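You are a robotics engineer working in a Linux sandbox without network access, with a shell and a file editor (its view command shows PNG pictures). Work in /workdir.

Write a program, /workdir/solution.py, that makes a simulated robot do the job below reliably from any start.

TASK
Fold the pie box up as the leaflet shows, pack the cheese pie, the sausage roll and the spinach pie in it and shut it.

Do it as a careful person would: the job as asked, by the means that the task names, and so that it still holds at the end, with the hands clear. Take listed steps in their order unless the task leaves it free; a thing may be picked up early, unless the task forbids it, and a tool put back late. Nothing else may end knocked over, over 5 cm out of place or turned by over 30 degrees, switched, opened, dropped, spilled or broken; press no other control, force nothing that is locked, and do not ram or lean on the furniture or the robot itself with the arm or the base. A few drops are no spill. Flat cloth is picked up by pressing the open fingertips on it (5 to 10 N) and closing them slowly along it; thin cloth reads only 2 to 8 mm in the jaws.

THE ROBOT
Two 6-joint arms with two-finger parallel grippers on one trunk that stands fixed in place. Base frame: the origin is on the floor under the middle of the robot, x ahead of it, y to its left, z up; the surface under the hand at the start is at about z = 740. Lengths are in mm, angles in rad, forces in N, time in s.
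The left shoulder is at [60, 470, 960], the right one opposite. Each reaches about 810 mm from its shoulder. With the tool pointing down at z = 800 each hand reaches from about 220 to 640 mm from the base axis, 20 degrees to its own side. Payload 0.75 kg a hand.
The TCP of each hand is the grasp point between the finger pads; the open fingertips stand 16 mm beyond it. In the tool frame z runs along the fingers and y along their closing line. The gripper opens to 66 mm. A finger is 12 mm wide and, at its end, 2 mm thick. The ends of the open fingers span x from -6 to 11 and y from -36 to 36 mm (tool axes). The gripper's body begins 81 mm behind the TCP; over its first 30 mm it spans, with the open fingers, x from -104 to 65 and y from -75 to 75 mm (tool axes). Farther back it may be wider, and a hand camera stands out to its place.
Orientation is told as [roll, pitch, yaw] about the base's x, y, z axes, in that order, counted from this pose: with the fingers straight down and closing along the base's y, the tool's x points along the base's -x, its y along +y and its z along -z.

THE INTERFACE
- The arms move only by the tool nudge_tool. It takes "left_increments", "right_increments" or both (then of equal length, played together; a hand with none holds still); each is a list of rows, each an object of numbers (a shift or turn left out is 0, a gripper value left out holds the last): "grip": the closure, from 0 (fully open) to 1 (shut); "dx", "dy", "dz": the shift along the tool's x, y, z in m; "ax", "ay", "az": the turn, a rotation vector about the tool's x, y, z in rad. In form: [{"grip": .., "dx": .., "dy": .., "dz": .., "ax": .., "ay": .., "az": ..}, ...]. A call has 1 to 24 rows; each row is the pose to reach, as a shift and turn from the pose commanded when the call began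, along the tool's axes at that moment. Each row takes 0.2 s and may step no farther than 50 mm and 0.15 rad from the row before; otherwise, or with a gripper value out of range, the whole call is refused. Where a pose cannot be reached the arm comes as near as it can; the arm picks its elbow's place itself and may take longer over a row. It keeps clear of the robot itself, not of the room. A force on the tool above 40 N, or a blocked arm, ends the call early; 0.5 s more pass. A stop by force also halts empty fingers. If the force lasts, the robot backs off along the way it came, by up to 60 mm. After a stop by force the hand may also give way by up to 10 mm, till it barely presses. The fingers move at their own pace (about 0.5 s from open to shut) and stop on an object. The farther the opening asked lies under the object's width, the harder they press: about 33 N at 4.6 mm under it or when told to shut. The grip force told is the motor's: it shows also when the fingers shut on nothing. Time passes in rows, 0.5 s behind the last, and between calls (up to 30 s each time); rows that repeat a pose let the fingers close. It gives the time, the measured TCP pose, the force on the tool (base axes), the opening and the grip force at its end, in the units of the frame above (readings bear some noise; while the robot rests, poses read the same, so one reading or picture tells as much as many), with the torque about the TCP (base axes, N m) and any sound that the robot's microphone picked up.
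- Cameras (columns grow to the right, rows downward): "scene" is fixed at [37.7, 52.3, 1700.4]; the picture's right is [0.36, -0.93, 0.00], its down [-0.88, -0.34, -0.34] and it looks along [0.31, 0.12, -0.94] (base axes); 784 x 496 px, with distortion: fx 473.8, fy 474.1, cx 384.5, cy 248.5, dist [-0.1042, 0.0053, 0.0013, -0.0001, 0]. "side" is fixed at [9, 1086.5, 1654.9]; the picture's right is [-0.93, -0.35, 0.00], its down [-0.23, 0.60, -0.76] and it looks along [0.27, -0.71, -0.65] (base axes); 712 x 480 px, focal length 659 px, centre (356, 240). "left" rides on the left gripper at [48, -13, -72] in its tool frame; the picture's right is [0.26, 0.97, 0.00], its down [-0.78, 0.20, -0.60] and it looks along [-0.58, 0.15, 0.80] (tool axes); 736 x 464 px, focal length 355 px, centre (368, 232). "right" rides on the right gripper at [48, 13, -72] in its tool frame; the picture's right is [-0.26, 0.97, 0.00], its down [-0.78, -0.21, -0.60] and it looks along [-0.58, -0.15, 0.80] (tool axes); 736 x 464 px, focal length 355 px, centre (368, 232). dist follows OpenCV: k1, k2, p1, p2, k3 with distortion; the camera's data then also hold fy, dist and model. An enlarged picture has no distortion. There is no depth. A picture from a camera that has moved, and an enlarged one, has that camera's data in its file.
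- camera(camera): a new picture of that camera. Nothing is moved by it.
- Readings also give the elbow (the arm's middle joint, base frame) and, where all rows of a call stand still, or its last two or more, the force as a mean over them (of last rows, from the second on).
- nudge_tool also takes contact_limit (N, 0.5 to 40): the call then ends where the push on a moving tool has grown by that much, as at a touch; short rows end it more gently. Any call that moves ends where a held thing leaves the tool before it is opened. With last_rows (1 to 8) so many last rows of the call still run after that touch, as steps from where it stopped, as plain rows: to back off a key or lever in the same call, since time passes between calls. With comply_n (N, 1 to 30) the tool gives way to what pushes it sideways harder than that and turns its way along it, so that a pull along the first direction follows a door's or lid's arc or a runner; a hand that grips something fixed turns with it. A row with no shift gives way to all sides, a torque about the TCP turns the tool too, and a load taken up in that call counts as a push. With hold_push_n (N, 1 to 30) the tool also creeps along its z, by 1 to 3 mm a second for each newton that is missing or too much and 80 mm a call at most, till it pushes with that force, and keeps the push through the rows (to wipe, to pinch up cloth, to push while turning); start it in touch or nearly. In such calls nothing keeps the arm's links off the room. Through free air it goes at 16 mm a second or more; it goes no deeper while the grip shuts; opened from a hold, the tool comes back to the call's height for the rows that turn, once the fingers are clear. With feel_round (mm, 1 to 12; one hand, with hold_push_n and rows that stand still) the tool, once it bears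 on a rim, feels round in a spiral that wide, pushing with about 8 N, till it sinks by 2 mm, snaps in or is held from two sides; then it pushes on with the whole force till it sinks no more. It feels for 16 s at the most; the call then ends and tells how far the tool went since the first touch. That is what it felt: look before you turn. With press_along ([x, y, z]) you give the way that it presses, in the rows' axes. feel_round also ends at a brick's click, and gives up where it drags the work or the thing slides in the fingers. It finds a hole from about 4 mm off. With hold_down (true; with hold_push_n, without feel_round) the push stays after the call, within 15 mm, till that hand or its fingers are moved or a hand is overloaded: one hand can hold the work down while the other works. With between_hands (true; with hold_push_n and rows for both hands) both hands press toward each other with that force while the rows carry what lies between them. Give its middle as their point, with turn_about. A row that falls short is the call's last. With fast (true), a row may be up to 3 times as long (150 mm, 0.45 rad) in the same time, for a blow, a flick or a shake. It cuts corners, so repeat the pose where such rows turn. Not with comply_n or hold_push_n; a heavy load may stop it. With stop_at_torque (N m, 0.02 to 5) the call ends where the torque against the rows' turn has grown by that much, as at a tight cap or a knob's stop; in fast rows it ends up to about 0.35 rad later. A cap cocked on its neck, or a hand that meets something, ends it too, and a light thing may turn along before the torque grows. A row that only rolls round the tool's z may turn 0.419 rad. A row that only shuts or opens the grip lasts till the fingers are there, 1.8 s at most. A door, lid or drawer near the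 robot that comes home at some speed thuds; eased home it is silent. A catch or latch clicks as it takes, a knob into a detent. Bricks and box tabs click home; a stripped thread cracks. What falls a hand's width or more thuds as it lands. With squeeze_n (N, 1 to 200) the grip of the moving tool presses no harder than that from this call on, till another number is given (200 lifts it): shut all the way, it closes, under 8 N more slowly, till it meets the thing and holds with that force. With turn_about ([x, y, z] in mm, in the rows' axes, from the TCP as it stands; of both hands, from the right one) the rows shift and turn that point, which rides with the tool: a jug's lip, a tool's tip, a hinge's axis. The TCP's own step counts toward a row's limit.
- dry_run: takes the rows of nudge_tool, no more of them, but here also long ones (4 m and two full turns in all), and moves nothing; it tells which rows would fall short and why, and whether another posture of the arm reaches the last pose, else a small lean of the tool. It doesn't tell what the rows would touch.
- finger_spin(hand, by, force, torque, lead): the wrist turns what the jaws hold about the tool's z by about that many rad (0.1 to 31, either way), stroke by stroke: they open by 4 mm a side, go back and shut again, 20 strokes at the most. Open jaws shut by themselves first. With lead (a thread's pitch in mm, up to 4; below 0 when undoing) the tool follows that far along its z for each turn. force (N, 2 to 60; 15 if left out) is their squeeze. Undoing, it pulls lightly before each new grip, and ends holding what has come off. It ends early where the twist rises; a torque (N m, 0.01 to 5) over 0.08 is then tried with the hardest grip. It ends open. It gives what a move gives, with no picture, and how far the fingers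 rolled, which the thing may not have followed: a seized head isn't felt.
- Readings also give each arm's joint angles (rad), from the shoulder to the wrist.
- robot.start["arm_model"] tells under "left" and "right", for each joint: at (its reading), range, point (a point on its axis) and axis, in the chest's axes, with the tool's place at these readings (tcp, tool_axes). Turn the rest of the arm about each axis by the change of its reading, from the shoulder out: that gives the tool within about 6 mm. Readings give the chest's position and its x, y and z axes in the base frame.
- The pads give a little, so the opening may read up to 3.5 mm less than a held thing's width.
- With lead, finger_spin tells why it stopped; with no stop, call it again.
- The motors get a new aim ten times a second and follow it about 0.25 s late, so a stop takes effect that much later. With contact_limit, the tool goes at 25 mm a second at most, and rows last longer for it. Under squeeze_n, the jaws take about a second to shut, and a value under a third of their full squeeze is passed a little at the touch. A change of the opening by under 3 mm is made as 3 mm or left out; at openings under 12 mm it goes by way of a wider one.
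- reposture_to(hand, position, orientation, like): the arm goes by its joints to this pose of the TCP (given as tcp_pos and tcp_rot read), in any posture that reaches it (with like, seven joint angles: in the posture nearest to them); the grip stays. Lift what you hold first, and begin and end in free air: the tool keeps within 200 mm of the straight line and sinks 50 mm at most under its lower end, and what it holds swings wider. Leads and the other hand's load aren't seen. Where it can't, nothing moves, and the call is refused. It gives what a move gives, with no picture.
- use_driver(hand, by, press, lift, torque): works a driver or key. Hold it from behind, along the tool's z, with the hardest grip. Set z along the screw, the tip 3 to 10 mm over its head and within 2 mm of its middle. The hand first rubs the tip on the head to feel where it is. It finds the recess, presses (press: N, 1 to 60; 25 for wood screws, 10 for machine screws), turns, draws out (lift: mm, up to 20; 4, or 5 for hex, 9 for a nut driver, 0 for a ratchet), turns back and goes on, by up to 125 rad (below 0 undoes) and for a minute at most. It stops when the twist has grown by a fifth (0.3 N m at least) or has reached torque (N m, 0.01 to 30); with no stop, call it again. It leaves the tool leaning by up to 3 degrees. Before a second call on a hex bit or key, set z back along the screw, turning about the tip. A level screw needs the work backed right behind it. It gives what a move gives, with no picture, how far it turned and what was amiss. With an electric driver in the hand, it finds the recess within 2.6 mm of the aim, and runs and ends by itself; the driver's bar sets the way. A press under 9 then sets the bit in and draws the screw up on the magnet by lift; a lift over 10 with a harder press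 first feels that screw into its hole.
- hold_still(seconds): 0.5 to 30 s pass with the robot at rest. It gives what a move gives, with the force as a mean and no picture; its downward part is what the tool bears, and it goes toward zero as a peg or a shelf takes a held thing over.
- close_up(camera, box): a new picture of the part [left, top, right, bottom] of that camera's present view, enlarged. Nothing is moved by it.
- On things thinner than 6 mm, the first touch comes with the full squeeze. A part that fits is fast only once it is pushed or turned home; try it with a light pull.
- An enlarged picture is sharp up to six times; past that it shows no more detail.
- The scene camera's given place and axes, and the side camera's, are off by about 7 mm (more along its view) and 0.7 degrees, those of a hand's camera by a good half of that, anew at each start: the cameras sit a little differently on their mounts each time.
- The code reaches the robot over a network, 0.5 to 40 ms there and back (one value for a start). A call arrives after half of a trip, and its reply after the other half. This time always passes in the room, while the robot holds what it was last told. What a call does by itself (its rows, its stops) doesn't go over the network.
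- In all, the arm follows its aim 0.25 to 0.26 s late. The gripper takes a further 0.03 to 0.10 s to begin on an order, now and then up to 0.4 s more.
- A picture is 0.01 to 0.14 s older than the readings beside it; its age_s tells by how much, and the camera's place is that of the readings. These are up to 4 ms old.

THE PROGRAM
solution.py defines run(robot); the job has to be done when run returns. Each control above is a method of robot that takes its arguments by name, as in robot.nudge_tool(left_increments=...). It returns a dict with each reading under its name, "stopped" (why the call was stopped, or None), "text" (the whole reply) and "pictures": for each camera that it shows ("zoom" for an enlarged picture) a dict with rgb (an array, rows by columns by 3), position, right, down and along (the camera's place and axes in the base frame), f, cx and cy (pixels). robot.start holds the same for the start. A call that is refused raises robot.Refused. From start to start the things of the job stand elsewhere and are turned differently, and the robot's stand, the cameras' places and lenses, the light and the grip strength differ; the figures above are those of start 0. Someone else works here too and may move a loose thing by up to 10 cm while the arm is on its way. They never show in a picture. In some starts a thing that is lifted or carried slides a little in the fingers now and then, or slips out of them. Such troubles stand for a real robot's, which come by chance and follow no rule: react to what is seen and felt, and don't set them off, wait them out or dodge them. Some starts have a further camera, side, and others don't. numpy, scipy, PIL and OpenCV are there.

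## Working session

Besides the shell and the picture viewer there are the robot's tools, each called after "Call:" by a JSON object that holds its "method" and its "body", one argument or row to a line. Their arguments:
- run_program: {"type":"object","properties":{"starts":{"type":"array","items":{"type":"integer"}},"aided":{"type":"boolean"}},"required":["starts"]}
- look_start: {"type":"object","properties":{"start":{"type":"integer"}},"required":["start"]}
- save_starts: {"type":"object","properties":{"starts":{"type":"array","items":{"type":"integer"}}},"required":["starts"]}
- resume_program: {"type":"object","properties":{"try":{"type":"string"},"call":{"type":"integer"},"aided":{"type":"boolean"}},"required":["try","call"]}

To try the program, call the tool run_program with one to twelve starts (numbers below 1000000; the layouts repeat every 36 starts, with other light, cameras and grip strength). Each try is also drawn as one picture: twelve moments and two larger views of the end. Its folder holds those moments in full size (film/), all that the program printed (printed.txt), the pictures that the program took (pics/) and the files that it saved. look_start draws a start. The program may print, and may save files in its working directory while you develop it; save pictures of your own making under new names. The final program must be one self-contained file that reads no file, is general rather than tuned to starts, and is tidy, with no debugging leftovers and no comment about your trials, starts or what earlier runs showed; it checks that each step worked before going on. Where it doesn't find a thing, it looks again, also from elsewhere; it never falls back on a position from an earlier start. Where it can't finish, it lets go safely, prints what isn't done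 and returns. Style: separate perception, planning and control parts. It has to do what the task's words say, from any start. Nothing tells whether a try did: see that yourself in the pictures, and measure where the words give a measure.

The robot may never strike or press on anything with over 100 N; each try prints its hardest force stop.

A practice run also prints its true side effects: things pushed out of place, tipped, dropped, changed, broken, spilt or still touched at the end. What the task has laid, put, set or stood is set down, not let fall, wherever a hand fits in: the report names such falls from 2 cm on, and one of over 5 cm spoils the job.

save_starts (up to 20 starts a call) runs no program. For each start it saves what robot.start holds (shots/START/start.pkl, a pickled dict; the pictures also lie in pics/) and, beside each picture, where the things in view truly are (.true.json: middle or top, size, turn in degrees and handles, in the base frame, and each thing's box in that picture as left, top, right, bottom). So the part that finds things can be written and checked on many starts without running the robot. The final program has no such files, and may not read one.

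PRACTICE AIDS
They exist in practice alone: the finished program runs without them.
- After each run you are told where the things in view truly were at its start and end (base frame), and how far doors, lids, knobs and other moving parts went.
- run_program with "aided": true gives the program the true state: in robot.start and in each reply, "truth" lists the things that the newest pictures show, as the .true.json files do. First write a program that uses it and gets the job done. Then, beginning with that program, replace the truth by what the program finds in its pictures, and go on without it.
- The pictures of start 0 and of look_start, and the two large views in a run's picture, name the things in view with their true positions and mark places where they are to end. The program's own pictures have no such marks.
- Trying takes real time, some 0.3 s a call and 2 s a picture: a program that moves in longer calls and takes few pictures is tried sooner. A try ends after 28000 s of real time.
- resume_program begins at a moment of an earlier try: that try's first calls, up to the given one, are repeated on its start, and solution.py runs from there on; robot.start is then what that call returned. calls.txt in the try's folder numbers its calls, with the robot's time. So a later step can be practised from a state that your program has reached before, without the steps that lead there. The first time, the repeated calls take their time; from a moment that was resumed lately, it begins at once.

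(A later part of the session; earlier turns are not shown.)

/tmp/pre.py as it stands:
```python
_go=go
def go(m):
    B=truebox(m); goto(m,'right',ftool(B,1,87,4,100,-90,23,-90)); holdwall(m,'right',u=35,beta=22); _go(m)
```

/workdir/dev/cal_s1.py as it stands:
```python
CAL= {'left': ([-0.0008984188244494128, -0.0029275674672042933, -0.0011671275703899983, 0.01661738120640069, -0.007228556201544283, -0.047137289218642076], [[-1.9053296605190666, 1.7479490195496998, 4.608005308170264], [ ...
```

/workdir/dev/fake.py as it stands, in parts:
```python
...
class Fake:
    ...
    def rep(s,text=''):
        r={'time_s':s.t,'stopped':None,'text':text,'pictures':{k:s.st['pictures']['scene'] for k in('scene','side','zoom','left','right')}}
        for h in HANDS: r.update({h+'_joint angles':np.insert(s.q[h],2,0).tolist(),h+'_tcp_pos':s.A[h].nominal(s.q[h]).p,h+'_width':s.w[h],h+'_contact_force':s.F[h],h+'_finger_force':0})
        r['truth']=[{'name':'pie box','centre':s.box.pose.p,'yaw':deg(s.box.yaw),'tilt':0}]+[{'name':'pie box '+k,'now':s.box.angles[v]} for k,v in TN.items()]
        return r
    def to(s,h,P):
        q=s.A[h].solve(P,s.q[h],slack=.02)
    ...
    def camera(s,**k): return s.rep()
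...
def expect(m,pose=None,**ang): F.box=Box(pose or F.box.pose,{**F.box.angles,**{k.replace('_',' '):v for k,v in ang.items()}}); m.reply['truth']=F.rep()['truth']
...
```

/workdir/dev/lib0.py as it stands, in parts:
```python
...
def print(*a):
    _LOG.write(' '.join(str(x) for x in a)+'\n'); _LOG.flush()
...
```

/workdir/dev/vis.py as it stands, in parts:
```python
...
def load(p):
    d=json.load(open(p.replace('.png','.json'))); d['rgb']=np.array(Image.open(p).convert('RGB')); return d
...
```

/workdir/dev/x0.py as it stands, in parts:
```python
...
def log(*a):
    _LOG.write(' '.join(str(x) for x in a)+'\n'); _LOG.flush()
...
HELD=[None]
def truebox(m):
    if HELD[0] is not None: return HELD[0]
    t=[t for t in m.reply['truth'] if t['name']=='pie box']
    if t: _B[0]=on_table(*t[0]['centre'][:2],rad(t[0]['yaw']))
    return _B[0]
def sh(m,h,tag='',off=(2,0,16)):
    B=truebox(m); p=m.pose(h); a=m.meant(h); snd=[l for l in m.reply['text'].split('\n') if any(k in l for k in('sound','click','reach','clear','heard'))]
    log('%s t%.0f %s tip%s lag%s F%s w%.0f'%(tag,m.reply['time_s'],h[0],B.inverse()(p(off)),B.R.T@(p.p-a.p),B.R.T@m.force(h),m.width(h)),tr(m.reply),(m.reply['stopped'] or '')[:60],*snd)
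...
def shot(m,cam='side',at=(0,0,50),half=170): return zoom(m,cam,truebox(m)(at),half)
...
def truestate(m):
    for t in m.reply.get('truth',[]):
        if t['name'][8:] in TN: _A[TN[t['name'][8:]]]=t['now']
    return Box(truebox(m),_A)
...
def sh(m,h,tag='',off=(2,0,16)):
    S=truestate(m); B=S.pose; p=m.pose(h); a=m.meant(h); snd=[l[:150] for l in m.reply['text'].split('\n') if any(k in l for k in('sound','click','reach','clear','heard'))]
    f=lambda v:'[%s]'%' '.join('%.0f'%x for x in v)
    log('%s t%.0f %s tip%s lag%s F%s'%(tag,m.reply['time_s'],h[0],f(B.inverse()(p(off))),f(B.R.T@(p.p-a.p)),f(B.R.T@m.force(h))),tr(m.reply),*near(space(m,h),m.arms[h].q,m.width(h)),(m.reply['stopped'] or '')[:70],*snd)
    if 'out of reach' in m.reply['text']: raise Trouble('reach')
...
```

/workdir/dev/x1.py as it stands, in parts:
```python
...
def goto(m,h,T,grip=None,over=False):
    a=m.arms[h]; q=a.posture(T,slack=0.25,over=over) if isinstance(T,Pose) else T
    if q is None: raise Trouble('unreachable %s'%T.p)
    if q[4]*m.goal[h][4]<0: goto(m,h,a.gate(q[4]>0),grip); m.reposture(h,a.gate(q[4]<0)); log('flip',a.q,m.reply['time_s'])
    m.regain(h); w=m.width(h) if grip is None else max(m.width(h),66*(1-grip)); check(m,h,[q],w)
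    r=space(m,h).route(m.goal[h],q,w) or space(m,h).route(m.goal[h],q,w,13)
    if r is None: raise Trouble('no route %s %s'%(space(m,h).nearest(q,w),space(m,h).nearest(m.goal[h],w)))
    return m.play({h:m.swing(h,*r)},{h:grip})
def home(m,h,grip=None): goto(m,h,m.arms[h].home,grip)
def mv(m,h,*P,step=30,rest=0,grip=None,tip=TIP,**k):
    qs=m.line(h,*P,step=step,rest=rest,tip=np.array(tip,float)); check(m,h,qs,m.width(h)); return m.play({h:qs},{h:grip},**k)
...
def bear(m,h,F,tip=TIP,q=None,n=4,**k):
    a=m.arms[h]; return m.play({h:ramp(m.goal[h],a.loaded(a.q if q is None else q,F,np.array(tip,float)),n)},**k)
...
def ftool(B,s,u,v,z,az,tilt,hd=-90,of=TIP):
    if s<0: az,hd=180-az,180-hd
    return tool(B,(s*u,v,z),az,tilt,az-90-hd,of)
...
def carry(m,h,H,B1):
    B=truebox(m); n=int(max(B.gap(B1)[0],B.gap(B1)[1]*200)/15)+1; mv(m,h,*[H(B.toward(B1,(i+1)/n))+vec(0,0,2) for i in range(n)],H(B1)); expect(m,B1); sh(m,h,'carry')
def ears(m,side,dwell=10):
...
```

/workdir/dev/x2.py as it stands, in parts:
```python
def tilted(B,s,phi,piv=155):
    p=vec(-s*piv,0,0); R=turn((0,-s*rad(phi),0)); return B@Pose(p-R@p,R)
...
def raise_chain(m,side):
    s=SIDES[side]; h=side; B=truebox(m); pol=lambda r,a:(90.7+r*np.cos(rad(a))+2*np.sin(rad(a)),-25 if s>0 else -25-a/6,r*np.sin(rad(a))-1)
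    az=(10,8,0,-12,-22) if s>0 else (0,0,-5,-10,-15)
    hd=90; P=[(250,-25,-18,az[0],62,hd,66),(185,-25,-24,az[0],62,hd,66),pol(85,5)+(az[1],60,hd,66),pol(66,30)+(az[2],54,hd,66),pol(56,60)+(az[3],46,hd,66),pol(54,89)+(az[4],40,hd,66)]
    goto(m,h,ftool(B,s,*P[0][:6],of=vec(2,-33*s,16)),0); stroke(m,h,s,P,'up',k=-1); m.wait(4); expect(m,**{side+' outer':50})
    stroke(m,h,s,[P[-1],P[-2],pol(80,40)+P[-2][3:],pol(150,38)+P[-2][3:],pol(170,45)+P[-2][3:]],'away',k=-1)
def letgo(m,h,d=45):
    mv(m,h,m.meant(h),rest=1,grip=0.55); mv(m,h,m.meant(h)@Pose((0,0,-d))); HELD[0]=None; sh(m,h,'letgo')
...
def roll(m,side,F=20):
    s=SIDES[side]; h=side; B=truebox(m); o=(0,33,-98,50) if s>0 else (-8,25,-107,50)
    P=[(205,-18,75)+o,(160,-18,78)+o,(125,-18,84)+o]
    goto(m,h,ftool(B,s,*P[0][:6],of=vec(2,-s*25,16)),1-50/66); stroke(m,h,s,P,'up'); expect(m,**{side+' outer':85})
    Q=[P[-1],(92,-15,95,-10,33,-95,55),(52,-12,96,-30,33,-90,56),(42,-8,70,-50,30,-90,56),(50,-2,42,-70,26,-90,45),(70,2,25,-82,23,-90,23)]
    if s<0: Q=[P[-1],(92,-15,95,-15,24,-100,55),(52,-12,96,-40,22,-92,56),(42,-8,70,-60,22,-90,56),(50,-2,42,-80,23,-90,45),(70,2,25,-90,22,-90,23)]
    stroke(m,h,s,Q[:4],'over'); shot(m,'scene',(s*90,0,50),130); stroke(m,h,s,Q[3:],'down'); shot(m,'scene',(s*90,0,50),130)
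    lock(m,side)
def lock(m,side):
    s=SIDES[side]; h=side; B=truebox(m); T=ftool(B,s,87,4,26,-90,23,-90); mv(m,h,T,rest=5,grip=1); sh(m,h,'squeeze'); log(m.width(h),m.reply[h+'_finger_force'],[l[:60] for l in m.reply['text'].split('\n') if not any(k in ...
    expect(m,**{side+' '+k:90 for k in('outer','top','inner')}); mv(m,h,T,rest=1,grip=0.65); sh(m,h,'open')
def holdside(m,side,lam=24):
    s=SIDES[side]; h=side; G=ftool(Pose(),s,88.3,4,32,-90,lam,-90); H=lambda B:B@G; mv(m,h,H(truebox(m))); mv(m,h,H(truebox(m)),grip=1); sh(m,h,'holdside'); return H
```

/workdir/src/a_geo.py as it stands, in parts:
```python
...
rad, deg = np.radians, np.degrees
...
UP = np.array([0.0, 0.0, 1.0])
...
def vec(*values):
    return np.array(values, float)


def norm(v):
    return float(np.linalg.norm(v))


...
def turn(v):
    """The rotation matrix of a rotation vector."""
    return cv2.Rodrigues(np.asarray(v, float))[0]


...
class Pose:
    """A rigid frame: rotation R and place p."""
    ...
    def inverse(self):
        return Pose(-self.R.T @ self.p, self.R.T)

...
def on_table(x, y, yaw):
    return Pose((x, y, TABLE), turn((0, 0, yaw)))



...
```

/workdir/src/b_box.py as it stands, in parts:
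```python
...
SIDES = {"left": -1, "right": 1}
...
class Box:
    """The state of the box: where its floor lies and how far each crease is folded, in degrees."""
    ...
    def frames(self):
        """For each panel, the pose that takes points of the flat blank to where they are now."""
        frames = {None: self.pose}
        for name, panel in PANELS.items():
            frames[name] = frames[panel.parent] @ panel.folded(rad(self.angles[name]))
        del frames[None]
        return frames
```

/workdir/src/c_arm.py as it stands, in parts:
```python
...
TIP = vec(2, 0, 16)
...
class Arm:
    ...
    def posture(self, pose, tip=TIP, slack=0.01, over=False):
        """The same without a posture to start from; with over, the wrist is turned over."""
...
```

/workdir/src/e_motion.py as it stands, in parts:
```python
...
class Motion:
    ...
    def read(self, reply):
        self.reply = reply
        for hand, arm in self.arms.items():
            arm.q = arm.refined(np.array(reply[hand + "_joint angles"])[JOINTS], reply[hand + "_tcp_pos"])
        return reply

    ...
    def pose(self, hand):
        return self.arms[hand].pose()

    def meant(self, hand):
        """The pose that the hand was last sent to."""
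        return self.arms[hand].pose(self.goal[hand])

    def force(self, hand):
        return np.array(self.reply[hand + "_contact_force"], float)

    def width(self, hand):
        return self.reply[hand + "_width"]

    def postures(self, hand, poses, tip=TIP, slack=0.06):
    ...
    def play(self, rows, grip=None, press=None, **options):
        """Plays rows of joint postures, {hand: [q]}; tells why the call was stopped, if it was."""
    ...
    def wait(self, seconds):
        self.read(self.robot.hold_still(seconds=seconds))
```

Call:
{"method": "resume_program", "body": {
  "try": "runs/054_start1",
  "call": 258,
  "aided": true
}}

```text
start 1: the program ran to its end; ended at 512 s after 16 calls; force stops 0; side effects: pie box right side is still touched; pie box right inner is still touched; picture: runs/056_start1/film.png
truly, at the start (base frame, mm): pie box middle [371.0, 172.0, 741.0], turned -96.0 degrees; cheese pie middle [526.0, -306.0, 754.0], turned 54.0 degrees; pie box inside top [375.0, 171.0, 742.0], turned -96.0 degrees; sausage roll middle [455.0, -255.0, 755.0], turned 54.0 degrees; spinach pie middle [383.0, -203.0, 754.0], turned 54.0 degrees; pastry tray middle [455.0, -255.0, 744.0], turned 54.0 degrees; pie box front wall middle [281.0, 181.0, 741.0], turned to 0.0 degrees (shut 90.0, open 0.0); pie box right front ear middle [271.0, 67.0, 741.0], turned to -0.0 degrees (shut 90.0, open 0.0); pie box right outer wall middle [359.0, 49.0, 741.0], turned to -0.0 degrees (shut 90.0, open 0.0); pie box right wall top middle [356.0, 15.0, 741.0], turned to 0.0 degrees (shut 90.0, open 0.0); pie box back wall middle [461.0, 163.0, 741.0], turned to -0.0 degrees (shut 90.0, open 0.0); pie box right back ear middle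 [448.0, 49.0, 741.0], turned to 0.0 degrees (shut 90.0, open 0.0); pie box right inner wall middle [352.0, -18.0, 741.0], turned to 0.0 degrees (shut 90.0, open 0.0); pie box left front ear middle [294.0, 294.0, 741.0], turned to -0.0 degrees (shut 90.0, open 0.0); pie box left outer wall middle [383.0, 294.0, 741.0], turned to -0.0 degrees (shut 90.0, open 0.0); pie box left back ear middle [471.0, 277.0, 741.0], turned to 0.0 degrees (shut 90.0, open 0.0)
truly, at the end (base frame, mm): pie box middle [402.0, 154.0, 741.0], turned -71.0 degrees; cheese pie middle [526.0, -306.0, 754.0], turned 54.0 degrees; pie box inside top [406.0, 156.0, 742.0], turned -71.0 degrees; sausage roll middle [455.0, -255.0, 755.0], turned 54.0 degrees; spinach pie middle [383.0, -203.0, 754.0], turned 54.0 degrees; pie box right wall top middle [431.0, 70.0, 805.0], turned to 80.0 degrees (shut 90.0, open 0.0); pie box right inner wall middle [430.0, 73.0, 774.0], turned to 100.3 degrees (shut 90.0, open 0.0); pie box right outer wall middle [432.0, 68.0, 773.0], turned to 89.7 degrees (shut 90.0, open 0.0); pie box left inner wall middle [370.0, 249.0, 805.0], turned to 61.9 degrees (shut 90.0, open 0.0); pie box left wall top middle [360.0, 278.0, 794.0], turned to 50.3 degrees (shut 90.0, open 0.0); pie box left front ear middle [341.0, 229.0, 773.0], turned to 85.8 degrees (shut 90.0, open 0.0); pie box left outer wall middle [367.0, 259.0, 766.0], turned to 51.2 degrees (shut 90.0, open 0.0); pie box left back ear middle [406.0, 251.0, 774.0], turned to 86.5 degrees (shut 90.0, open 0.0); pie box left lid wing middle [432.0, 277.0, 864.0], turned to 0.3 degrees (shut 90.0, open 0.0); pie box right lid wing middle [501.0, 75.0, 863.0], turned to 0.2 degrees (shut 90.0, open 0.0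); pie box back wall middle [460.0, 174.0, 773.0], turned to 85.6 degrees (shut 90.0, open 0.0)
truly, parts that move: pie box front wall turns from 90 (shut) to 0 (open) degrees: 0 at the start, 0 to 90 on the way, 87.8 at the end; pie box right front ear turns from 90 (shut) to 0 (open) degrees: -0 at the start, -0 to -0 on the way, -0 at the end; pie box right outer wall turns from 90 (shut) to 0 (open) degrees: -0 at the start, -0 to 90.3 on the way, 89.7 at the end; pie box right wall top turns from 90 (shut) to 0 (open) degrees: 0 at the start, 0 to 100.3 on the way, 80 at the end; pie box back wall turns from 90 (shut) to 0 (open) degrees: -0 at the start, -0 to 85.9 on the way, 85.6 at the end; pie box right back ear turns from 90 (shut) to 0 (open) degrees: 0 at the start, 0 to 0 on the way, 0 at the end; pie box right inner wall turns from 90 (shut) to 0 (open) degrees: 0 at the start, 0 to 103.9 on the way, 100.3 at the end; pie box left front ear turns from 90 (shut) to 0 (open) degrees: -0 at the start, -0 to 85.8 on the way, 85.8 at the end
```

```bash
cd /workdir; W=330 ./lg 70 3 420
```

```text
runs/056_start1
['stopped', 'text', 'time_s', 'left_tcp_pos', 'left_tcp_rot', 'left_contact_force', 'left_mean force', 'left_wrist_torque', 'left_width', 'left_finger_force', 'left_joint angles', 'left_elbow', 'right_tcp_pos', 'right_tcp_rot', 'right_contact_force', 'right_mean force', 'right_wrist_torque', 'right_width', 'right_finger_force', 
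start w23.3 F [0.  0.1 0.3] tip [-87.1  -0.1  26.4] [0.0, 89.5, 89.7, 73.1, 105.8] []
squeeze w5.2 F [-3.6  3.5 -0.6] tip [-88.2  13.8  31.2] [0.0, 89.6, 90.0, 73.1, 107.2] []
wait w5.2 F [-2.4  2.9 -0.2] tip [-88.3  13.   31.3] [0.0, 89.6, 90.0, 73.0, 107.2] []
open w19.2 F [-0.4  0.7  1. ] tip [-84.1  15.1  31.7] [0.0, 89.4, 88.9, 71.8, 91.3] []
squeeze w5.2 F [-1.7  3.5  4.9] tip [-88.1  16.4  25.1] [0.0, 89.5, 89.8, 72.1, 108.1] []
wait w5.2 F [-2.7  2.6  5.6] tip [-88.1  16.5  25.1] [0.0, 89.5, 89.8, 72.1, 108.1] []
open w20.4 F [0.8 0.2 0. ] tip [-85.6  19.2  25.4] [0.0, 89.4, 89.1, 71.9, 94.4] []
squeeze w5.2 F [-3.   4.   4.8] tip [-88.7  17.5  16.4] [0.0, 89.5, 89.8, 71.9, 108.3] []
wait w5.2 F [-3.4  4.5  6.1] tip [-88.7  17.6  16.4] [0.0, 89.5, 89.8, 71.9, 108.3] []
open w20.4 F [0.2 0.3 0.9] tip [-83.6  17.5  16.4] [0.0, 89.4, 89.1, 72.0, 95.0] []
TROUBLE would hit (0.496734619140625, 'rail', 'other rail') at [360.2 227.2 830.7]
```

```bash
cd /workdir; cat > dev/e21.py <<'E'
def txt(m,tag,h='left'): log(tag,'w%.1f g%.1f'%(m.width(h),m.reply[h+'_finger_force']),'F',m.force(h),'tip',truebox(m).inverse()(m.pose(h)(TIP)),[round(v,1) for k,v in truestate(m).angles.items() if k.startswith('left') and 'wing' not in k and 'ear' not in k],[l[:80] for l in m.reply['text'].split('\n') if not l.startswith(('left','right','chest','time'))])
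def go(m):
    h='left'; B=truebox(m); txt(m,'start')
    T=ftool(B,-1,87,4,27,-90,22,-90); mv(m,h,T,rest=5,grip=1); txt(m,'squeeze')
    mv(m,h,T,rest=3,grip=1,squeeze_n=6); txt(m,'ease'); q=m.arms[h].q.copy()
    for F in(6,10,14,18,22): bear(m,h,-UP*F,q=q,n=2); txt(m,'press')
    m.play({h:[m.arms[h].q.copy()]*3},{h:0.7},squeeze_n=200); txt(m,'open'); mv(m,h,m.meant(h)@Pose((0,0,-70))); txt(m,'off'); m.wait(20); txt(m,'wait')
E
./mk dev/cal_s1.py dev/x1.py dev/x2.py dev/x3.py dev/e21.py
```

```text
(no output)
```

Call:
{"method": "resume_program", "body": {
  "try": "runs/054_start1",
  "call": 256,
  "aided": true
}}

```text
start 1: the program ran to its end; ended at 516 s after 12 calls; force stops 0; side effects: pie box right side is still touched; pie box right inner is still touched; picture: runs/057_start1/film.png
truly, at the start (base frame, mm): pie box middle [371.0, 172.0, 741.0], turned -96.0 degrees; cheese pie middle [526.0, -306.0, 754.0], turned 54.0 degrees; pie box inside top [375.0, 171.0, 742.0], turned -96.0 degrees; sausage roll middle [455.0, -255.0, 755.0], turned 54.0 degrees; spinach pie middle [383.0, -203.0, 754.0], turned 54.0 degrees; pastry tray middle [455.0, -255.0, 744.0], turned 54.0 degrees; pie box front wall middle [281.0, 181.0, 741.0], turned to 0.0 degrees (shut 90.0, open 0.0); pie box right front ear middle [271.0, 67.0, 741.0], turned to -0.0 degrees (shut 90.0, open 0.0); pie box right outer wall middle [359.0, 49.0, 741.0], turned to -0.0 degrees (shut 90.0, open 0.0); pie box right wall top middle [356.0, 15.0, 741.0], turned to 0.0 degrees (shut 90.0, open 0.0); pie box back wall middle [461.0, 163.0, 741.0], turned to -0.0 degrees (shut 90.0, open 0.0); pie box right back ear middle [448.0, 49.0, 741.0],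 turned to 0.0 degrees (shut 90.0, open 0.0); pie box right inner wall middle [352.0, -18.0, 741.0], turned to 0.0 degrees (shut 90.0, open 0.0); pie box left front ear middle [294.0, 294.0, 741.0], turned to -0.0 degrees (shut 90.0, open 0.0); pie box left outer wall middle [383.0, 294.0, 741.0], turned to -0.0 degrees (shut 90.0, open 0.0); pie box left back ear middle [471.0, 277.0, 741.0], turned to 0.0 degrees (shut 90.0, open 0.0)
truly, at the end (base frame, mm): pie box middle [406.0, 154.0, 741.0], turned -72.0 degrees; cheese pie middle [526.0, -306.0, 754.0], turned 54.0 degrees; pie box inside top [409.0, 155.0, 742.0], turned -72.0 degrees; sausage roll middle [455.0, -255.0, 755.0], turned 54.0 degrees; spinach pie middle [383.0, -203.0, 754.0], turned 54.0 degrees; pie box right wall top middle [433.0, 69.0, 805.0], turned to 79.9 degrees (shut 90.0, open 0.0); pie box right inner wall middle [432.0, 71.0, 774.0], turned to 100.4 degrees (shut 90.0, open 0.0); pie box right outer wall middle [434.0, 67.0, 773.0], turned to 89.7 degrees (shut 90.0, open 0.0); pie box left wall top middle [378.0, 238.0, 805.0], turned to 88.1 degrees (shut 90.0, open 0.0); pie box left inner wall middle [379.0, 236.0, 774.0], turned to 92.0 degrees (shut 90.0, open 0.0); pie box left outer wall middle [378.0, 240.0, 773.0], turned to 89.6 degrees (shut 90.0, open 0.0); pie box left back ear middle [411.0, 248.0, 773.0], turned to 89.5 degrees (shut 90.0, open 0.0); pie box left lid wing middle [435.0, 275.0, 864.0], turned to 0.3 degrees (shut 90.0, open 0.0); pie box right lid wing middle [501.0, 73.0, 864.0], turned to 0.2 degrees (shut 90.0, open 0.0); pie box back wall middle [463.0, 172.0, 773.0], turned to 86.5 degrees (shut 90.0, open 0.0); pie box front wall middle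 [350.0, 135.0, 773.0], turned to 89.0 degrees (shut 90.0, open 0.0)
truly, parts that move: pie box front wall turns from 90 (shut) to 0 (open) degrees: 0 at the start, 0 to 90 on the way, 89 at the end; pie box right front ear turns from 90 (shut) to 0 (open) degrees: -0 at the start, -0 to -0 on the way, -0 at the end; pie box right outer wall turns from 90 (shut) to 0 (open) degrees: -0 at the start, -0 to 90.3 on the way, 89.7 at the end; pie box right wall top turns from 90 (shut) to 0 (open) degrees: 0 at the start, 0 to 100.3 on the way, 79.9 at the end; pie box back wall turns from 90 (shut) to 0 (open) degrees: -0 at the start, -0 to 86.5 on the way, 86.5 at the end; pie box right back ear turns from 90 (shut) to 0 (open) degrees: 0 at the start, 0 to 0 on the way, 0 at the end; pie box right inner wall turns from 90 (shut) to 0 (open) degrees: 0 at the start, 0 to 103.9 on the way, 100.4 at the end; pie box left front ear turns from 90 (shut) to 0 (open) degrees: -0 at the start, -0 to -0 on the way, -0 at the end
```

```bash
cd /workdir; W=330 ./lg 70 3 420
```

```text
runs/057_start1
start w22.9 g0.5 F [-3.   3.4  2.5] tip [-80.3   0.3  25.1] [90.3, 101.8, 56.0] []
squeeze w5.5 g32.2 F [ 1.4 -3.8 -2.7] tip [-87.5   0.2  30.3] [89.7, 75.7, 104.6] []
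ease w5.9 g8.4 F [ 1.5 -3.3 -3.3] tip [-87.9  -0.3  30.5] [89.7, 75.7, 104.6] []
press w5.9 g8.5 F [-0.6 -1.3 -1.4] tip [-88.    0.1  30.2] [89.7, 76.0, 104.3] []
press w5.9 g8.0 F [-1.   0.7  3.9] tip [-89.1   0.2  26.3] [89.7, 77.8, 102.5] []
press w6.3 g6.4 F [-3.2  0.4  9.5] tip [-89.1   0.5  24.8] [89.6, 88.2, 92.2] ['heard: click, click']
press w6.3 g7.0 F [-0.6 -1.5 10.5] tip [-89.1   0.7  24.3] [89.6, 88.2, 92.2] []
press w6.7 g7.5 F [ 1.1 -1.6 11.2] tip [-88.4  -0.1  22.6] [89.6, 88.2, 92.2] []
open w19.2 g0.1 F [-1.6  0.3 -2.8] tip [-84.9   3.7  25.2] [89.6, 88.2, 92.2] []
off w19.2 g0.0 F [ 2.6 -2.1 -1.7] tip [-84.2 -19.5  91. ] [89.6, 88.2, 92.2] []
wait w19.2 g0.0 F [ 1.1 -1.2 -0.8] tip [-84.8 -18.9  92. ] [89.6, 88.1, 92.0] []
```

```bash
cd /workdir
ls shots/1 shots/1/pics | head -20; python3 - <<'E'
import json,glob,numpy as np,cv2
im=np.full((620,1300,3),255,np.uint8); P=lambda x,y:(int(700-y*1.0),int(720-x*1.0))
for n in range(20):
    T={}
    for f in glob.glob('shots/%d/pics/*.true.json'%n):
        d=json.load(open(f)); d=d if isinstance(d,list) else d.get('things',d)
        for t in d: T[t['name']]=t
    if n==1: print([T[k] for k in('pastry tray','cheese pie')])
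    t=T['pastry tray']; b=T['pie box']; c=np.array(t['centre'][:2]); a=np.radians(t['yaw']); L=np.array(T['cheese pie']['centre'][:2])-T['spinach pie']['centre'][:2]; L=L/np.linalg.norm(L); W=np.array([-L[1],L[0]])
    C=[c+i*140*L+j*70*W for i,j in((1,1),(1,-1),(-1,-1),(-1,1))]; cv2.polylines(im,[np.array([P(*p) for p in C])],True,(200,0,0))
    print(n,'tray',c,t['yaw'],'axis %d'%np.degrees(np.arctan2(L[1],L[0])),'top corner',np.round(max(C,key=lambda p:p[1])),'box',b['centre'][:2],b['yaw'],[k for k in T if not k.startswith('pie box') and k not in('pastry tray','cheese pie','spinach pie','sausage roll') and 'goal' not in k])
E
```

```text
shots/1:
pics
start.pkl

shots/1/pics:
000_left.json
000_left.png
000_left.true.json
000_right.json
000_right.png
000_right.true.json
000_scene.json
000_scene.png
000_scene.true.json
000_side.json
000_side.png
000_side.true.json
0 tray [388. -57.] -78.0 axis -167 top corner [510.  41.] box [322.0, 276.0] -76.0 []
[{'name': 'pastry tray', 'centre': [455.0, -255.0, 744.0], 'size': [140.0, 280.0, 8.0], 'yaw': 54.0, 'tilt': 0, 'foot_top_z': [740.0, 748.0], 'box': [0, 0, 83, 131]}, {'name': 'cheese pie', 'centre': [526.0, -306.0, 754.0], 'size': [64.0, 54.0, 21.0], 'yaw': 54.0, 'tilt': 0, 'foot_top_z': [744.0, 765.0]}]
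1 tray [ 455. -255.] 54.0 axis -35 top corner [ 382. -116.] box [371.0, 172.0] -96.0 []
2 tray [ 382. -193.] -175.0 axis 95 top corner [439. -47.] box [310.0, 160.0] -111.0 []
3 tray [ 381. -159.] -163.0 axis 106 top corner [408.  -5.] box [343.0, 175.0] -70.0 []
4 tray [ 408. -161.] -85.0 axis -175 top corner [542. -79.] box [361.0, 217.0] -76.0 []
5 tray [ 363. -197.] -124.0 axis 145 top corner [286. -60.] box [319.0, 163.0] -57.0 []
6 tray [ 455. -234.] 106.0 axis 16 top corner [ 570. -128.] box [361.0, 111.0] -65.0 []Traceback (most recent call last):
  File "<stdin>", line 9, in <module>
KeyError: 'pastry tray'
```

```bash
cd /workdir; python3 - <<'E'
import json,glob,numpy as np,cv2
TR=[]
for n in range(20):
    T={}
    for f in glob.glob('shots/%d/pics/*.true.json'%n):
        d=json.load(open(f)); d=d if isinstance(d,list) else d.get('things',d)
        for t in d: T[t['name']]=t
    t=T.get('pastry tray') or T.get('sausage roll') or T.get('cheese pie') or T['spinach pie']; b=T['pie box']; c=np.array(t['centre'][:2]); a=np.radians(t['yaw']+90); L=np.array([np.cos(a),np.sin(a)]); W=np.array([-L[1],L[0]])
    C=[c+i*140*L+j*70*W for i,j in((1,1),(1,-1),(-1,-1),(-1,1))]; C.sort(key=lambda p:-p[1]); TR.append((*c,t['yaw']))
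    if n>0: print(n,t['name'][:6],c,t['yaw'],'corners',np.round(C[0]),np.round(C[1]),'box',b['centre'][:2],b['yaw'],[k for k in T if not k.startswith('pie box') and k not in('pastry tray','cheese pie','spinach pie','sausage roll') and 'goal' not in k])
json.dump(TR,open('dev/trays.json','w'))
E
```

```text
1 pastry [ 455. -255.] 54.0 corners [ 383. -116.] [ 301. -229.] box [371.0, 172.0] -96.0 []
2 pastry [ 382. -193.] -175.0 corners [440. -47.] [300. -60.] box [310.0, 160.0] -111.0 []
3 pastry [ 381. -159.] -163.0 corners [407.  -5.] [273. -46.] box [343.0, 175.0] -70.0 []
4 pastry [ 408. -161.] -85.0 corners [541. -79.] [ 262. -103.] box [361.0, 217.0] -76.0 []
5 pastry [ 363. -197.] -124.0 corners [286. -61.] [ 208. -177.] box [319.0, 163.0] -57.0 []
6 pastry [ 455. -234.] 106.0 corners [ 570. -128.] [ 301. -205.] box [361.0, 111.0] -65.0 []
7 sausag [ 408. -107.] 88.0 corners [271. -32.] [550. -42.] box [301.0, 275.0] -129.0 []
8 sausag [ 514. -311.] 78.0 corners [ 392. -213.] [ 665. -272.] box [362.0, 20.0] -126.0 []
9 sausag [452. -59.] -29.0 corners [459.  97.] [581.  30.] box [384.0, 315.0] -69.0 []
10 pastry [ 388. -267.] -109.0 corners [ 278. -155.] [ 543. -246.] box [351.0, 91.0] -82.0 []
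11 pastry [ 450. -110.] -70.0 corners [558.   4.] [295. -92.] box [345.0, 310.0] -81.0 []
12 pastry [ 422. -263.] -169.0 corners [ 464. -112.] [ 327. -139.] box [372.0, 92.0] -66.0 ['dehumidifier fan']
13 pastry [ 354. -155.] 161.0 corners [333.   0.] [466. -45.] box [361.0, 277.0] -72.0 []
14 pastry [ 459. -136.] -114.0 corners [360. -15.] [ 615. -129.] box [307.0, 180.0] -98.0 []
15 pastry [ 409. -246.] 73.0 corners [ 296. -138.] [ 563. -220.] box [361.0, 146.0] -85.0 []
16 pastry [ 363. -268.] -101.0 corners [ 239. -173.] [ 514. -226.] box [308.0, 130.0] -88.0 []
17 pastry [ 355. -257.] -105.0 corners [ 238. -153.] [ 508. -226.] box [318.0, 54.0] -116.0 []
18 sausag [447. -64.] -70.0 corners [555.  50.] [292. -46.] box [402.0, 286.0] -104.0 []
19 pastry [443. -72.] -75.0 corners [560.  32.] [290. -41.] box [295.0, 202.0] -95.0 []
```

```bash
cd /workdir; python3 - <<'E'
s=open('dev/x2.py').read()
a=s.index("def lock(m,side):"); b=s.index("def holdside")
s=s[:a]+'''def lock(m,side):
    s=SIDES[side]; h=side; B=truebox(m); T=ftool(B,s,87,4,27,-90,23,-90); mv(m,h,T,rest=5,grip=1); sh(m,h,'squeeze'); mv(m,h,T,rest=3,grip=1,squeeze_n=6); q=m.arms[h].q.copy(); n=0
    for F in(12,17,22,28):
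        bear(m,h,-UP*F,q=q,n=2); n+=m.reply['text'].count('click'); log(F,n,m.force(h))
        if n>=2: break
    expect(m,**{side+' '+k:90 for k in('outer','top','inner')}); m.play({h:[m.arms[h].q.copy()]*3},{h:0.7},squeeze_n=200); sh(m,h,'open')
'''+s[b:]
open('dev/x2.py','w').write(s)
E
cat >> dev/x3.py <<'E'
PIES={}
def pies(m):
    for t in m.reply.get('truth',[]):
        if t['name'] in('cheese pie','spinach pie','sausage roll'): PIES[t['name']]=t
    B=truebox(m); return ' '.join('%s%s/%d/%d'%(k[:2],np.round(B.inverse()(t['centre'])).astype(int),(t['yaw']-deg(Box(B).yaw)+90)%180-90,t['tilt']) for k,t in PIES.items() if norm(B.inverse()(t['centre']))<150)
def leaned(B,p,lam,psi):
    R=turn((0,rad(psi),0))@ftool(Pose(),1,0,0,0,-90,lam,-90).R; return B@Pose(vec(*p)-R@TIP,R)
def pack(m,name,at,lam,psi,width,ahead=0,push=None):
    h='right'; a=m.arms[h]; pies(m); t=PIES[name]; best=None
    for yaw in([t['yaw']+90,t['yaw']-90] if name!='spinach pie' else range(0,360,30)):
        T=leaned(on_table(*t['centre'][:2],rad(yaw)),(0,-ahead,10),lam-5,0); q=a.posture(T)
        if q is not None and (best is None or abs(q[5])<best[0]): best=abs(q[5]),T
    T=best[1]; goto(m,h,T+vec(0,0,70),0); mv(m,h,T+vec(0,0,20),T,step=12,rest=1); sh(m,h,'at pie'); mv(m,h,T,rest=7,grip=1,squeeze_n=4); w=m.width(h); log('grip',w,m.reply[h+'_finger_force'])
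    mv(m,h,T+vec(0,0,110),step=20); log('lifted',m.width(h),m.force(h),m.reply['stopped'])
    B=truebox(m); f=lambda du,dv,z,psi=psi:leaned(B,(at[0]+du,at[1]+dv,z),lam,psi); dv=min(0,5-at[1]); z=9+abs(psi)*0.45
    goto(m,h,f(-at[0]*.5,dv,100)); mv(m,h,f(-at[0]*.5,dv,60),f(0,dv*.5,25),f(0,0,z),step=12,rest=1); sh(m,h,'placed'); log(pies(m))
    mv(m,h,m.meant(h),rest=3,grip=1-min(66,w+8)/66); log('open',m.width(h),pies(m)); mv(m,h,f(0,-5,40),step=12)
    if push:
        s=np.sign(push); g=lambda u,z:leaned(B,(u,at[1]-2,z),lam,0); mv(m,h,g(-s*10,42),rest=2,grip=1); mv(m,h,g(-s*10,9),g(push-s*34,9),step=8,rest=1); sh(m,h,'pushed'); log(pies(m)); mv(m,h,g(push-s*40,20),step=8)
    mv(m,h,leaned(B,(0,0,100),lam,0)); log(pies(m))
def shut(m):
    h='left'; S=truestate(m); B=S.pose; R0=ftool(Pose(),-1,0,0,0,0,12,0).R; H=Box(Pose(),S.angles).frames()['lid']((-10,122.7,1))
    def T(th,d,psi,w,off=1):
        a=rad(th); p=H+vec(0,-np.sin(a),np.cos(a))*d+off*vec(0,np.cos(a),np.sin(a)); R=turn((rad(psi),0,0))@R0; return B@Pose(p-R@vec(2,-w/2,16),R)
    P=[(-4,135,-15,66,8),(-4,98,-15,66,8),(15,92,-12,66,1),(35,82,-8,66,1),(52,74,0,62,1),(54,74,0,42,1),(62,74,7,42,1),(70,74,14,42,1),(74,80,10,62,1),(82,92,5,66,1),(92,96,0,66,1)]
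    goto(m,h,T(*P[0]),0)
    for a,b in zip(P,P[1:]):
        R=[np.array(a)+(np.array(b)-np.array(a))*t for t in(.25,.5,.75,1,1)]; m.play({h:m.postures(h,[T(*r) for r in R])},{h:[1-r[3]/66 for r in R]}); sh(m,h,'lid%d'%b[0])
    m.wait(10); sh(m,h,'dwell'); mv(m,h,m.meant(h)+vec(0,0,60),step=10); sh(m,h,'off'); m.wait(20); sh(m,h,'later')
E
cat > dev/e22.py <<'E'
def go(m):
    lock(m,'right'); letgo(m,'left'); H=holdside(m,'right'); B=on_table(395,150,rad(-83)); carry(m,'right',H,B); expect(m,B); HELD[0]=None; home(m,'left'); m.robot.camera(camera='scene'); m.wait(.5)
    ears(m,'left'); goto(m,'left',ftool(truebox(m),-1,275,-25,80,0,45,90),0); B=truebox(m); carry(m,'right',H,tilted(B,-1,13,91)); raise_chain(m,'left'); B=on_table(405,150,rad(-72)); carry(m,'right',H,tilted(B,-1,4,91),B); expect(m,B); HELD[0]=None
    roll(m,'left'); letgo(m,'right',70); home(m,'right'); log('PACK'); MUTE.update('LFE RFE LBE RBE LO RO LT RT LI RI FW'.split())
    H=holdside(m,'left',18); B=on_table(330,100,rad(-3)); carry(m,'left',H,on_table(370,135,rad(-35)),B); expect(m,B); letgo(m,'left',70); home(m,'left'); m.robot.camera(camera='scene'); m.wait(.5); part2(m)
def part2(m):
    pack(m,'cheese pie',(-28,21),20,7,54,push=-50); pack(m,'spinach pie',(28,24),20,-7,54,push=50); pack(m,'sausage roll',(1,-15),12,0,33,ahead=9); home(m,'right'); m.robot.camera(camera='scene'); m.wait(.5); log(pies(m)); shot(m,'scene',(0,0,20),90)
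E
python3 - <<'E'
s=open('/workdir/dev/fake.py').read()
s=s.replace("        return r\n    def to(","        r['truth']+=[{'name':n,'centre':c,'yaw':54,'tilt':0} for n,c in(('cheese pie',(526,-306,754)),('sausage roll',(455,-255,755)),('spinach pie',(383,-203,754)))]\n        return r\n    def to(")
open('/workdir/dev/fake.py','w').write(s)
E
./mk dev/cal_s1.py dev/x1.py dev/x2.py dev/x3.py dev/e22.py /tmp/pre.py; N=200 python3 dev/fake.py 372 158 -79 front=89 back=85 right_back_ear=89 right_front_ear=89 right_outer=90 right_top=90 right_inner=90 | sed -n -e 's/ lag.*BW=85//' -e '/PACK\|TROUBLE/,$p' | cut -c1-150 | grep -v '^$'
```

```text
PACK
holdside t137 l tip[-86 7 37] left_front_ear/-finger:-1 left_back_ear/-finger:0 left_outer/-finger:-2 left_top/-finger:-2 left_inner/+finger:0 
carry t143 l tip[-90 4 28] deck/rail:4 left_front_ear/-finger:-2 left_back_ear/-finger:-1 left_outer/-finger:0 left_top/+finger:-1 left_inner/+finger:
letgo t145 l tip[-89 -21 105] 
at pie t154 r tip[212 -396 2] 
grip 0.0 0
lifted 0.0 [0. 0. 0.] None
placed t166 r tip[-31 20 5] 
open 8.0 
pushed t172 r tip[-17 21 16] 
at pie t180 r tip[66 -304 3] 
grip 0.0 0
lifted 0.0 [0. 0. 0.] None
placed t191 r tip[26 23 4] 
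open 8.0 
pushed t198 r tip[17 20 1] 
at pie t207 r tip[145 -345 3] 
grip 0.0 0
lifted 0.0 [0. 0. 0.] None
placed t218 r tip[-3 -18 1] front/-knuckle:-3 
open 8.0 
```

```bash
cd /workdir; sed -i "s/def holdside(m,side,lam=24):/def holdside(m,side,lam=24,z=32):/; s/G=ftool(Pose(),s,88.3,4,32,-90,lam,-90)/G=ftool(Pose(),s,88.3,4,z,-90,lam,-90)/" dev/x2.py; sed -i "s/holdside(m,'left',18)/holdside(m,'left',16,45)/" dev/e22.py; ./mk dev/cal_s1.py dev/x1.py dev/x2.py dev/x3.py dev/e22.py
```

```text
(no output)
```

Call:
{"method": "resume_program", "body": {
  "try": "runs/052_start1",
  "call": 194,
  "aided": true
}}

```text
start 1: the program ran to its end; ended at 606 s after 120 calls; force stops 0; side effects: pb spinach broken; picture: runs/058_start1/film.png
truly, at the start (base frame, mm): pie box middle [371.0, 172.0, 741.0], turned -96.0 degrees; cheese pie middle [526.0, -306.0, 754.0], turned 54.0 degrees; pie box inside top [375.0, 171.0, 742.0], turned -96.0 degrees; sausage roll middle [455.0, -255.0, 755.0], turned 54.0 degrees; spinach pie middle [383.0, -203.0, 754.0], turned 54.0 degrees; pastry tray middle [455.0, -255.0, 744.0], turned 54.0 degrees; pie box front wall middle [281.0, 181.0, 741.0], turned to 0.0 degrees (shut 90.0, open 0.0); pie box right front ear middle [271.0, 67.0, 741.0], turned to -0.0 degrees (shut 90.0, open 0.0); pie box right outer wall middle [359.0, 49.0, 741.0], turned to -0.0 degrees (shut 90.0, open 0.0); pie box right wall top middle [356.0, 15.0, 741.0], turned to 0.0 degrees (shut 90.0, open 0.0); pie box back wall middle [461.0, 163.0, 741.0], turned to -0.0 degrees (shut 90.0, open 0.0); pie box right back ear middle [448.0, 49.0, 741.0], turned to 0.0 degrees (shut 90.0, open 0.0); pie box right inner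 wall middle [352.0, -18.0, 741.0], turned to 0.0 degrees (shut 90.0, open 0.0); pie box left front ear middle [294.0, 294.0, 741.0], turned to -0.0 degrees (shut 90.0, open 0.0); pie box left outer wall middle [383.0, 294.0, 741.0], turned to -0.0 degrees (shut 90.0, open 0.0); pie box left back ear middle [471.0, 277.0, 741.0], turned to 0.0 degrees (shut 90.0, open 0.0)
truly, at the end (base frame, mm): pie box middle [327.0, 100.0, 741.0], turned -5.0 degrees; cheese pie middle [276.0, 127.0, 752.0], turned -102.0 degrees; pie box inside top [327.0, 104.0, 742.0], turned -5.0 degrees; sausage roll middle [323.0, 90.0, 762.0], turned -91.0 degrees; spinach pie middle [362.0, 108.0, 750.0], turned -75.0 degrees; pie box tuck flap middle [333.0, 161.0, 949.0], turned to -0.0 degrees (shut 90.0, open 0.0); dehumidifier fan middle [530.0, -690.0, 910.0], turned to -0.0 degrees (shut 0.0, open 360.0); pie box lid middle [333.0, 160.0, 862.0], turned to 0.1 degrees (shut 90.0, open 0.0); pie box left lid wing middle [226.0, 169.0, 864.0], turned to 0.3 degrees (shut 90.0, open 0.0); pie box right lid wing middle [439.0, 150.0, 864.0], turned to 0.2 degrees (shut 90.0, open 0.0); pastry tray middle [455.0, -255.0, 744.0], turned 54.0 degrees; pie box back wall middle [332.0, 159.0, 773.0], turned to 89.3 degrees (shut 90.0, open 0.0); pie box left back ear middle [242.0, 141.0, 772.0], turned to 89.5 degrees (shut 90.0, open 0.0); pie box left wall top middle [239.0, 108.0, 805.0], turned to 88.4 degrees (shut 90.0, open 0.0); pie box right wall top middle [416.0, 92.0, 805.0], turned to 87.2 degrees (shut 90.0, open 0.0); pie box left inner wall middle [241.0, 108.0, 774.0], turned to 91.7 degrees (shut 90.0, open 0.0)
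truly, parts that move: pie box front wall turns from 90 (shut) to 0 (open) degrees: 0 at the start, 0 to 90 on the way, 89.3 at the end; pie box right front ear turns from 90 (shut) to 0 (open) degrees: -0 at the start, -0 to -0 on the way, -0 at the end; pie box right outer wall turns from 90 (shut) to 0 (open) degrees: -0 at the start, -0 to 90.4 on the way, 89.6 at the end; pie box right wall top turns from 90 (shut) to 0 (open) degrees: 0 at the start, 0 to 100.3 on the way, 87.2 at the end; pie box back wall turns from 90 (shut) to 0 (open) degrees: -0 at the start, -0 to 89.3 on the way, 89.3 at the end; pie box right back ear turns from 90 (shut) to 0 (open) degrees: 0 at the start, 0 to 0 on the way, 0 at the end; pie box right inner wall turns from 90 (shut) to 0 (open) degrees: 0 at the start, 0 to 108.3 on the way, 92.8 at the end; pie box left front ear turns from 90 (shut) to 0 (open) degrees: -0 at the start, -0 to 145 on the way, 89.5 at the end
```

```bash
cd /workdir; ./lg 170 3 420 -1: | grep -v '^\(    near\|be\|fe\|\[\|up\|away\|dwell\|over\|down\)' | cut -c1-170
```

```text
runs/058_start1
squeeze t380 r tip[88 1 29] lag[1 1 2] F[11 -8 -1] box(375,159,1,-78) BW=85 FW=88 LBE=-4 RI=108 RO=89 RT=71 right_outer/+finger:0 right_top/-knuckle:1 right_inner/-finger
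12 2 [-3.8 -7.3  9.8]
open t384 r tip[84 6 40] lag[-4 3 13] F[2 -1 -2] box(374,159,0,-79) BW=87 FW=89 LBE=-4 RI=92 RO=89 RT=87 right_outer/+finger:1 right_top/+finger:4 
letgo t386 l tip[-47 -60 89] lag[6 0 6] F[4 3 -2] box(374,159,0,-79) BW=87 FW=89 LBE=-4 RI=92 RO=89 RT=87 
holdside t387 r tip[90 10 44] lag[-4 5 12] F[-8 6 -1] box(372,164,0,-79) BW=87 FW=89 LBE=-4 RI=92 RO=89 RT=87 right_outer/+finger:0 right_top/-finger:1 right_inner/-finge
carry t388 r tip[84 6 45] lag[-4 2 12] F[9 -6 0] box(391,154,0,-83) BW=87 FW=89 LBE=-4 RI=92 RO=89 RT=87 right_outer/+finger:-2 right_top/+finger:-2 right_inner/+finger:0
carry t448 r tip[80 8 42] lag[-7 4 10] F[-7 5 -2] box(391,160,21,-83) TILT13 BW=88 FW=89 LBE=87 RI=92 RO=89 RT=87 right_outer/+finger:-4 right_top/+finger:-4 right_inner/
carry t469 r tip[84 10 44] lag[-4 6 12] F[7 -8 2] box(403,155,1,-72) BW=88 FW=89 LBE=88 RI=92 RO=89 RT=88 right_outer/+finger:-2 right_top/+finger:-2 right_inner/+finger:
squeeze t487 l tip[-89 -0 27] lag[0 -2 -0] F[3 0 0] box(409,152,0,-72) BW=87 FW=87 LBE=89 LFE=89 LI=109 LO=89 LT=71 RI=92 RO=89 RT=87 left_front_ear/+finger:1 left_back_e
12 2 [ 3.1 -1.5  9.2]
open t491 l tip[-89 -3 20] lag[-0 -1 -2] F[-1 0 -1] box(408,154,0,-72) BW=88 FW=88 LBE=89 LFE=89 LI=91 LO=89 LT=88 RI=93 RO=89 RT=87 front/+knuckle:3 left_outer/-knuckle:
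letgo t493 r tip[87 -24 106] lag[-4 4 10] F[-6 8 -1] box(408,154,0,-72) BW=88 FW=88 LBE=89 LFE=89 LI=91 LO=89 LT=88 RI=93 RO=89 RT=87 
PACK
holdside t502 l tip[-89 3 44] lag[-1 -2 -1] F[-1 -1 -0] box(407,154,0,-72) BW=88 left_front_ear/+finger:1 left_back_ear/+finger:1 left_outer/-finger:0 left_top/+finger:1 
carry t508 l tip[-89 6 44] lag[-0 2 -1] F[-2 5 1] box(329,103,0,-3) BW=89 left_front_ear/-finger:2 left_back_ear/-finger:1 left_outer/-finger:0 left_top/-finger:1 left_in
letgo t511 l tip[-88 -18 111] lag[-1 1 -1] F[-1 1 -2] box(329,103,0,-3) BW=89 
at pie t521 r tip[218 -398 11] lag[0 0 1] F[1 0 2] box(329,103,0,-3) BW=89 
grip 45.1 4.6
lifted 45.1 [-0.4 -0.8 -2.7] None
placed t534 r tip[-27 18 12] lag[1 -3 -0] F[-4 -10 2] box(329,103,0,-3) BW=89 
ch[-25  18  17]/89/8
open 53.3 ch[-25  19  12]/-90/0
pushed t541 r tip[-14 21 9] lag[2 2 -0] F[4 11 -2] box(329,103,0,-3) BW=89 
ch[-47  21  12]/83/0
ch[-48  21  12]/83/0
at pie t550 r tip[71 -304 10] lag[1 -2 0] F[-1 0 1] box(329,103,0,-3) 
grip 44.4 1.8
lifted 44.8 [-0.6 -0.3 -3.5] None
placed t563 r tip[29 22 11] lag[1 -2 -1] F[-4 -9 2] box(329,103,0,-3) BW=89 
ch[-48  21  12]/83/0 sp[30 22 15]/-66/9
open 52.5 ch[-48  21  12]/83/0 sp[30 24 12]/-66/0
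pushed t572 r tip[6 31 19] lag[-9 9 10] F[-1 5 13] box(330,104,0,-3) BW=89 lid/camera:5 
ch[-45  23  12]/84/0 sp[32 23  8]/-71/0
ch[-44  23  12]/84/0 sp[32 14 10]/-71/0
at pie t582 r tip[164 -334 11] lag[1 1 1] F[-1 -0 1] box(327,100,0,-5) BW=89 
grip 27.0 5.4
lifted 27.0 [-0.3 -0.3 -3.1] None
placed t597 r tip[-1 -11 17] lag[-2 4 8] F[-1 0 7] box(327,100,0,-5) BW=89 
ch[-44  23  12]/84/0 sa[ 0 -1 25]/-90/10 sp[32 14  8]/-71/1
open 35.1 ch[-53  22  12]/83/0 sa[ 1  0 21]/-88/26 sp[36 15  8]/-70/1
ch[-53  22  12]/83/0 sa[ -3 -10  22]/-86/35 sp[34 11 10]/-70/0
ch[-53  22  12]/83/0 sa[ -3 -10  22]/-86/35 sp[34 11 10]/-70/0
```

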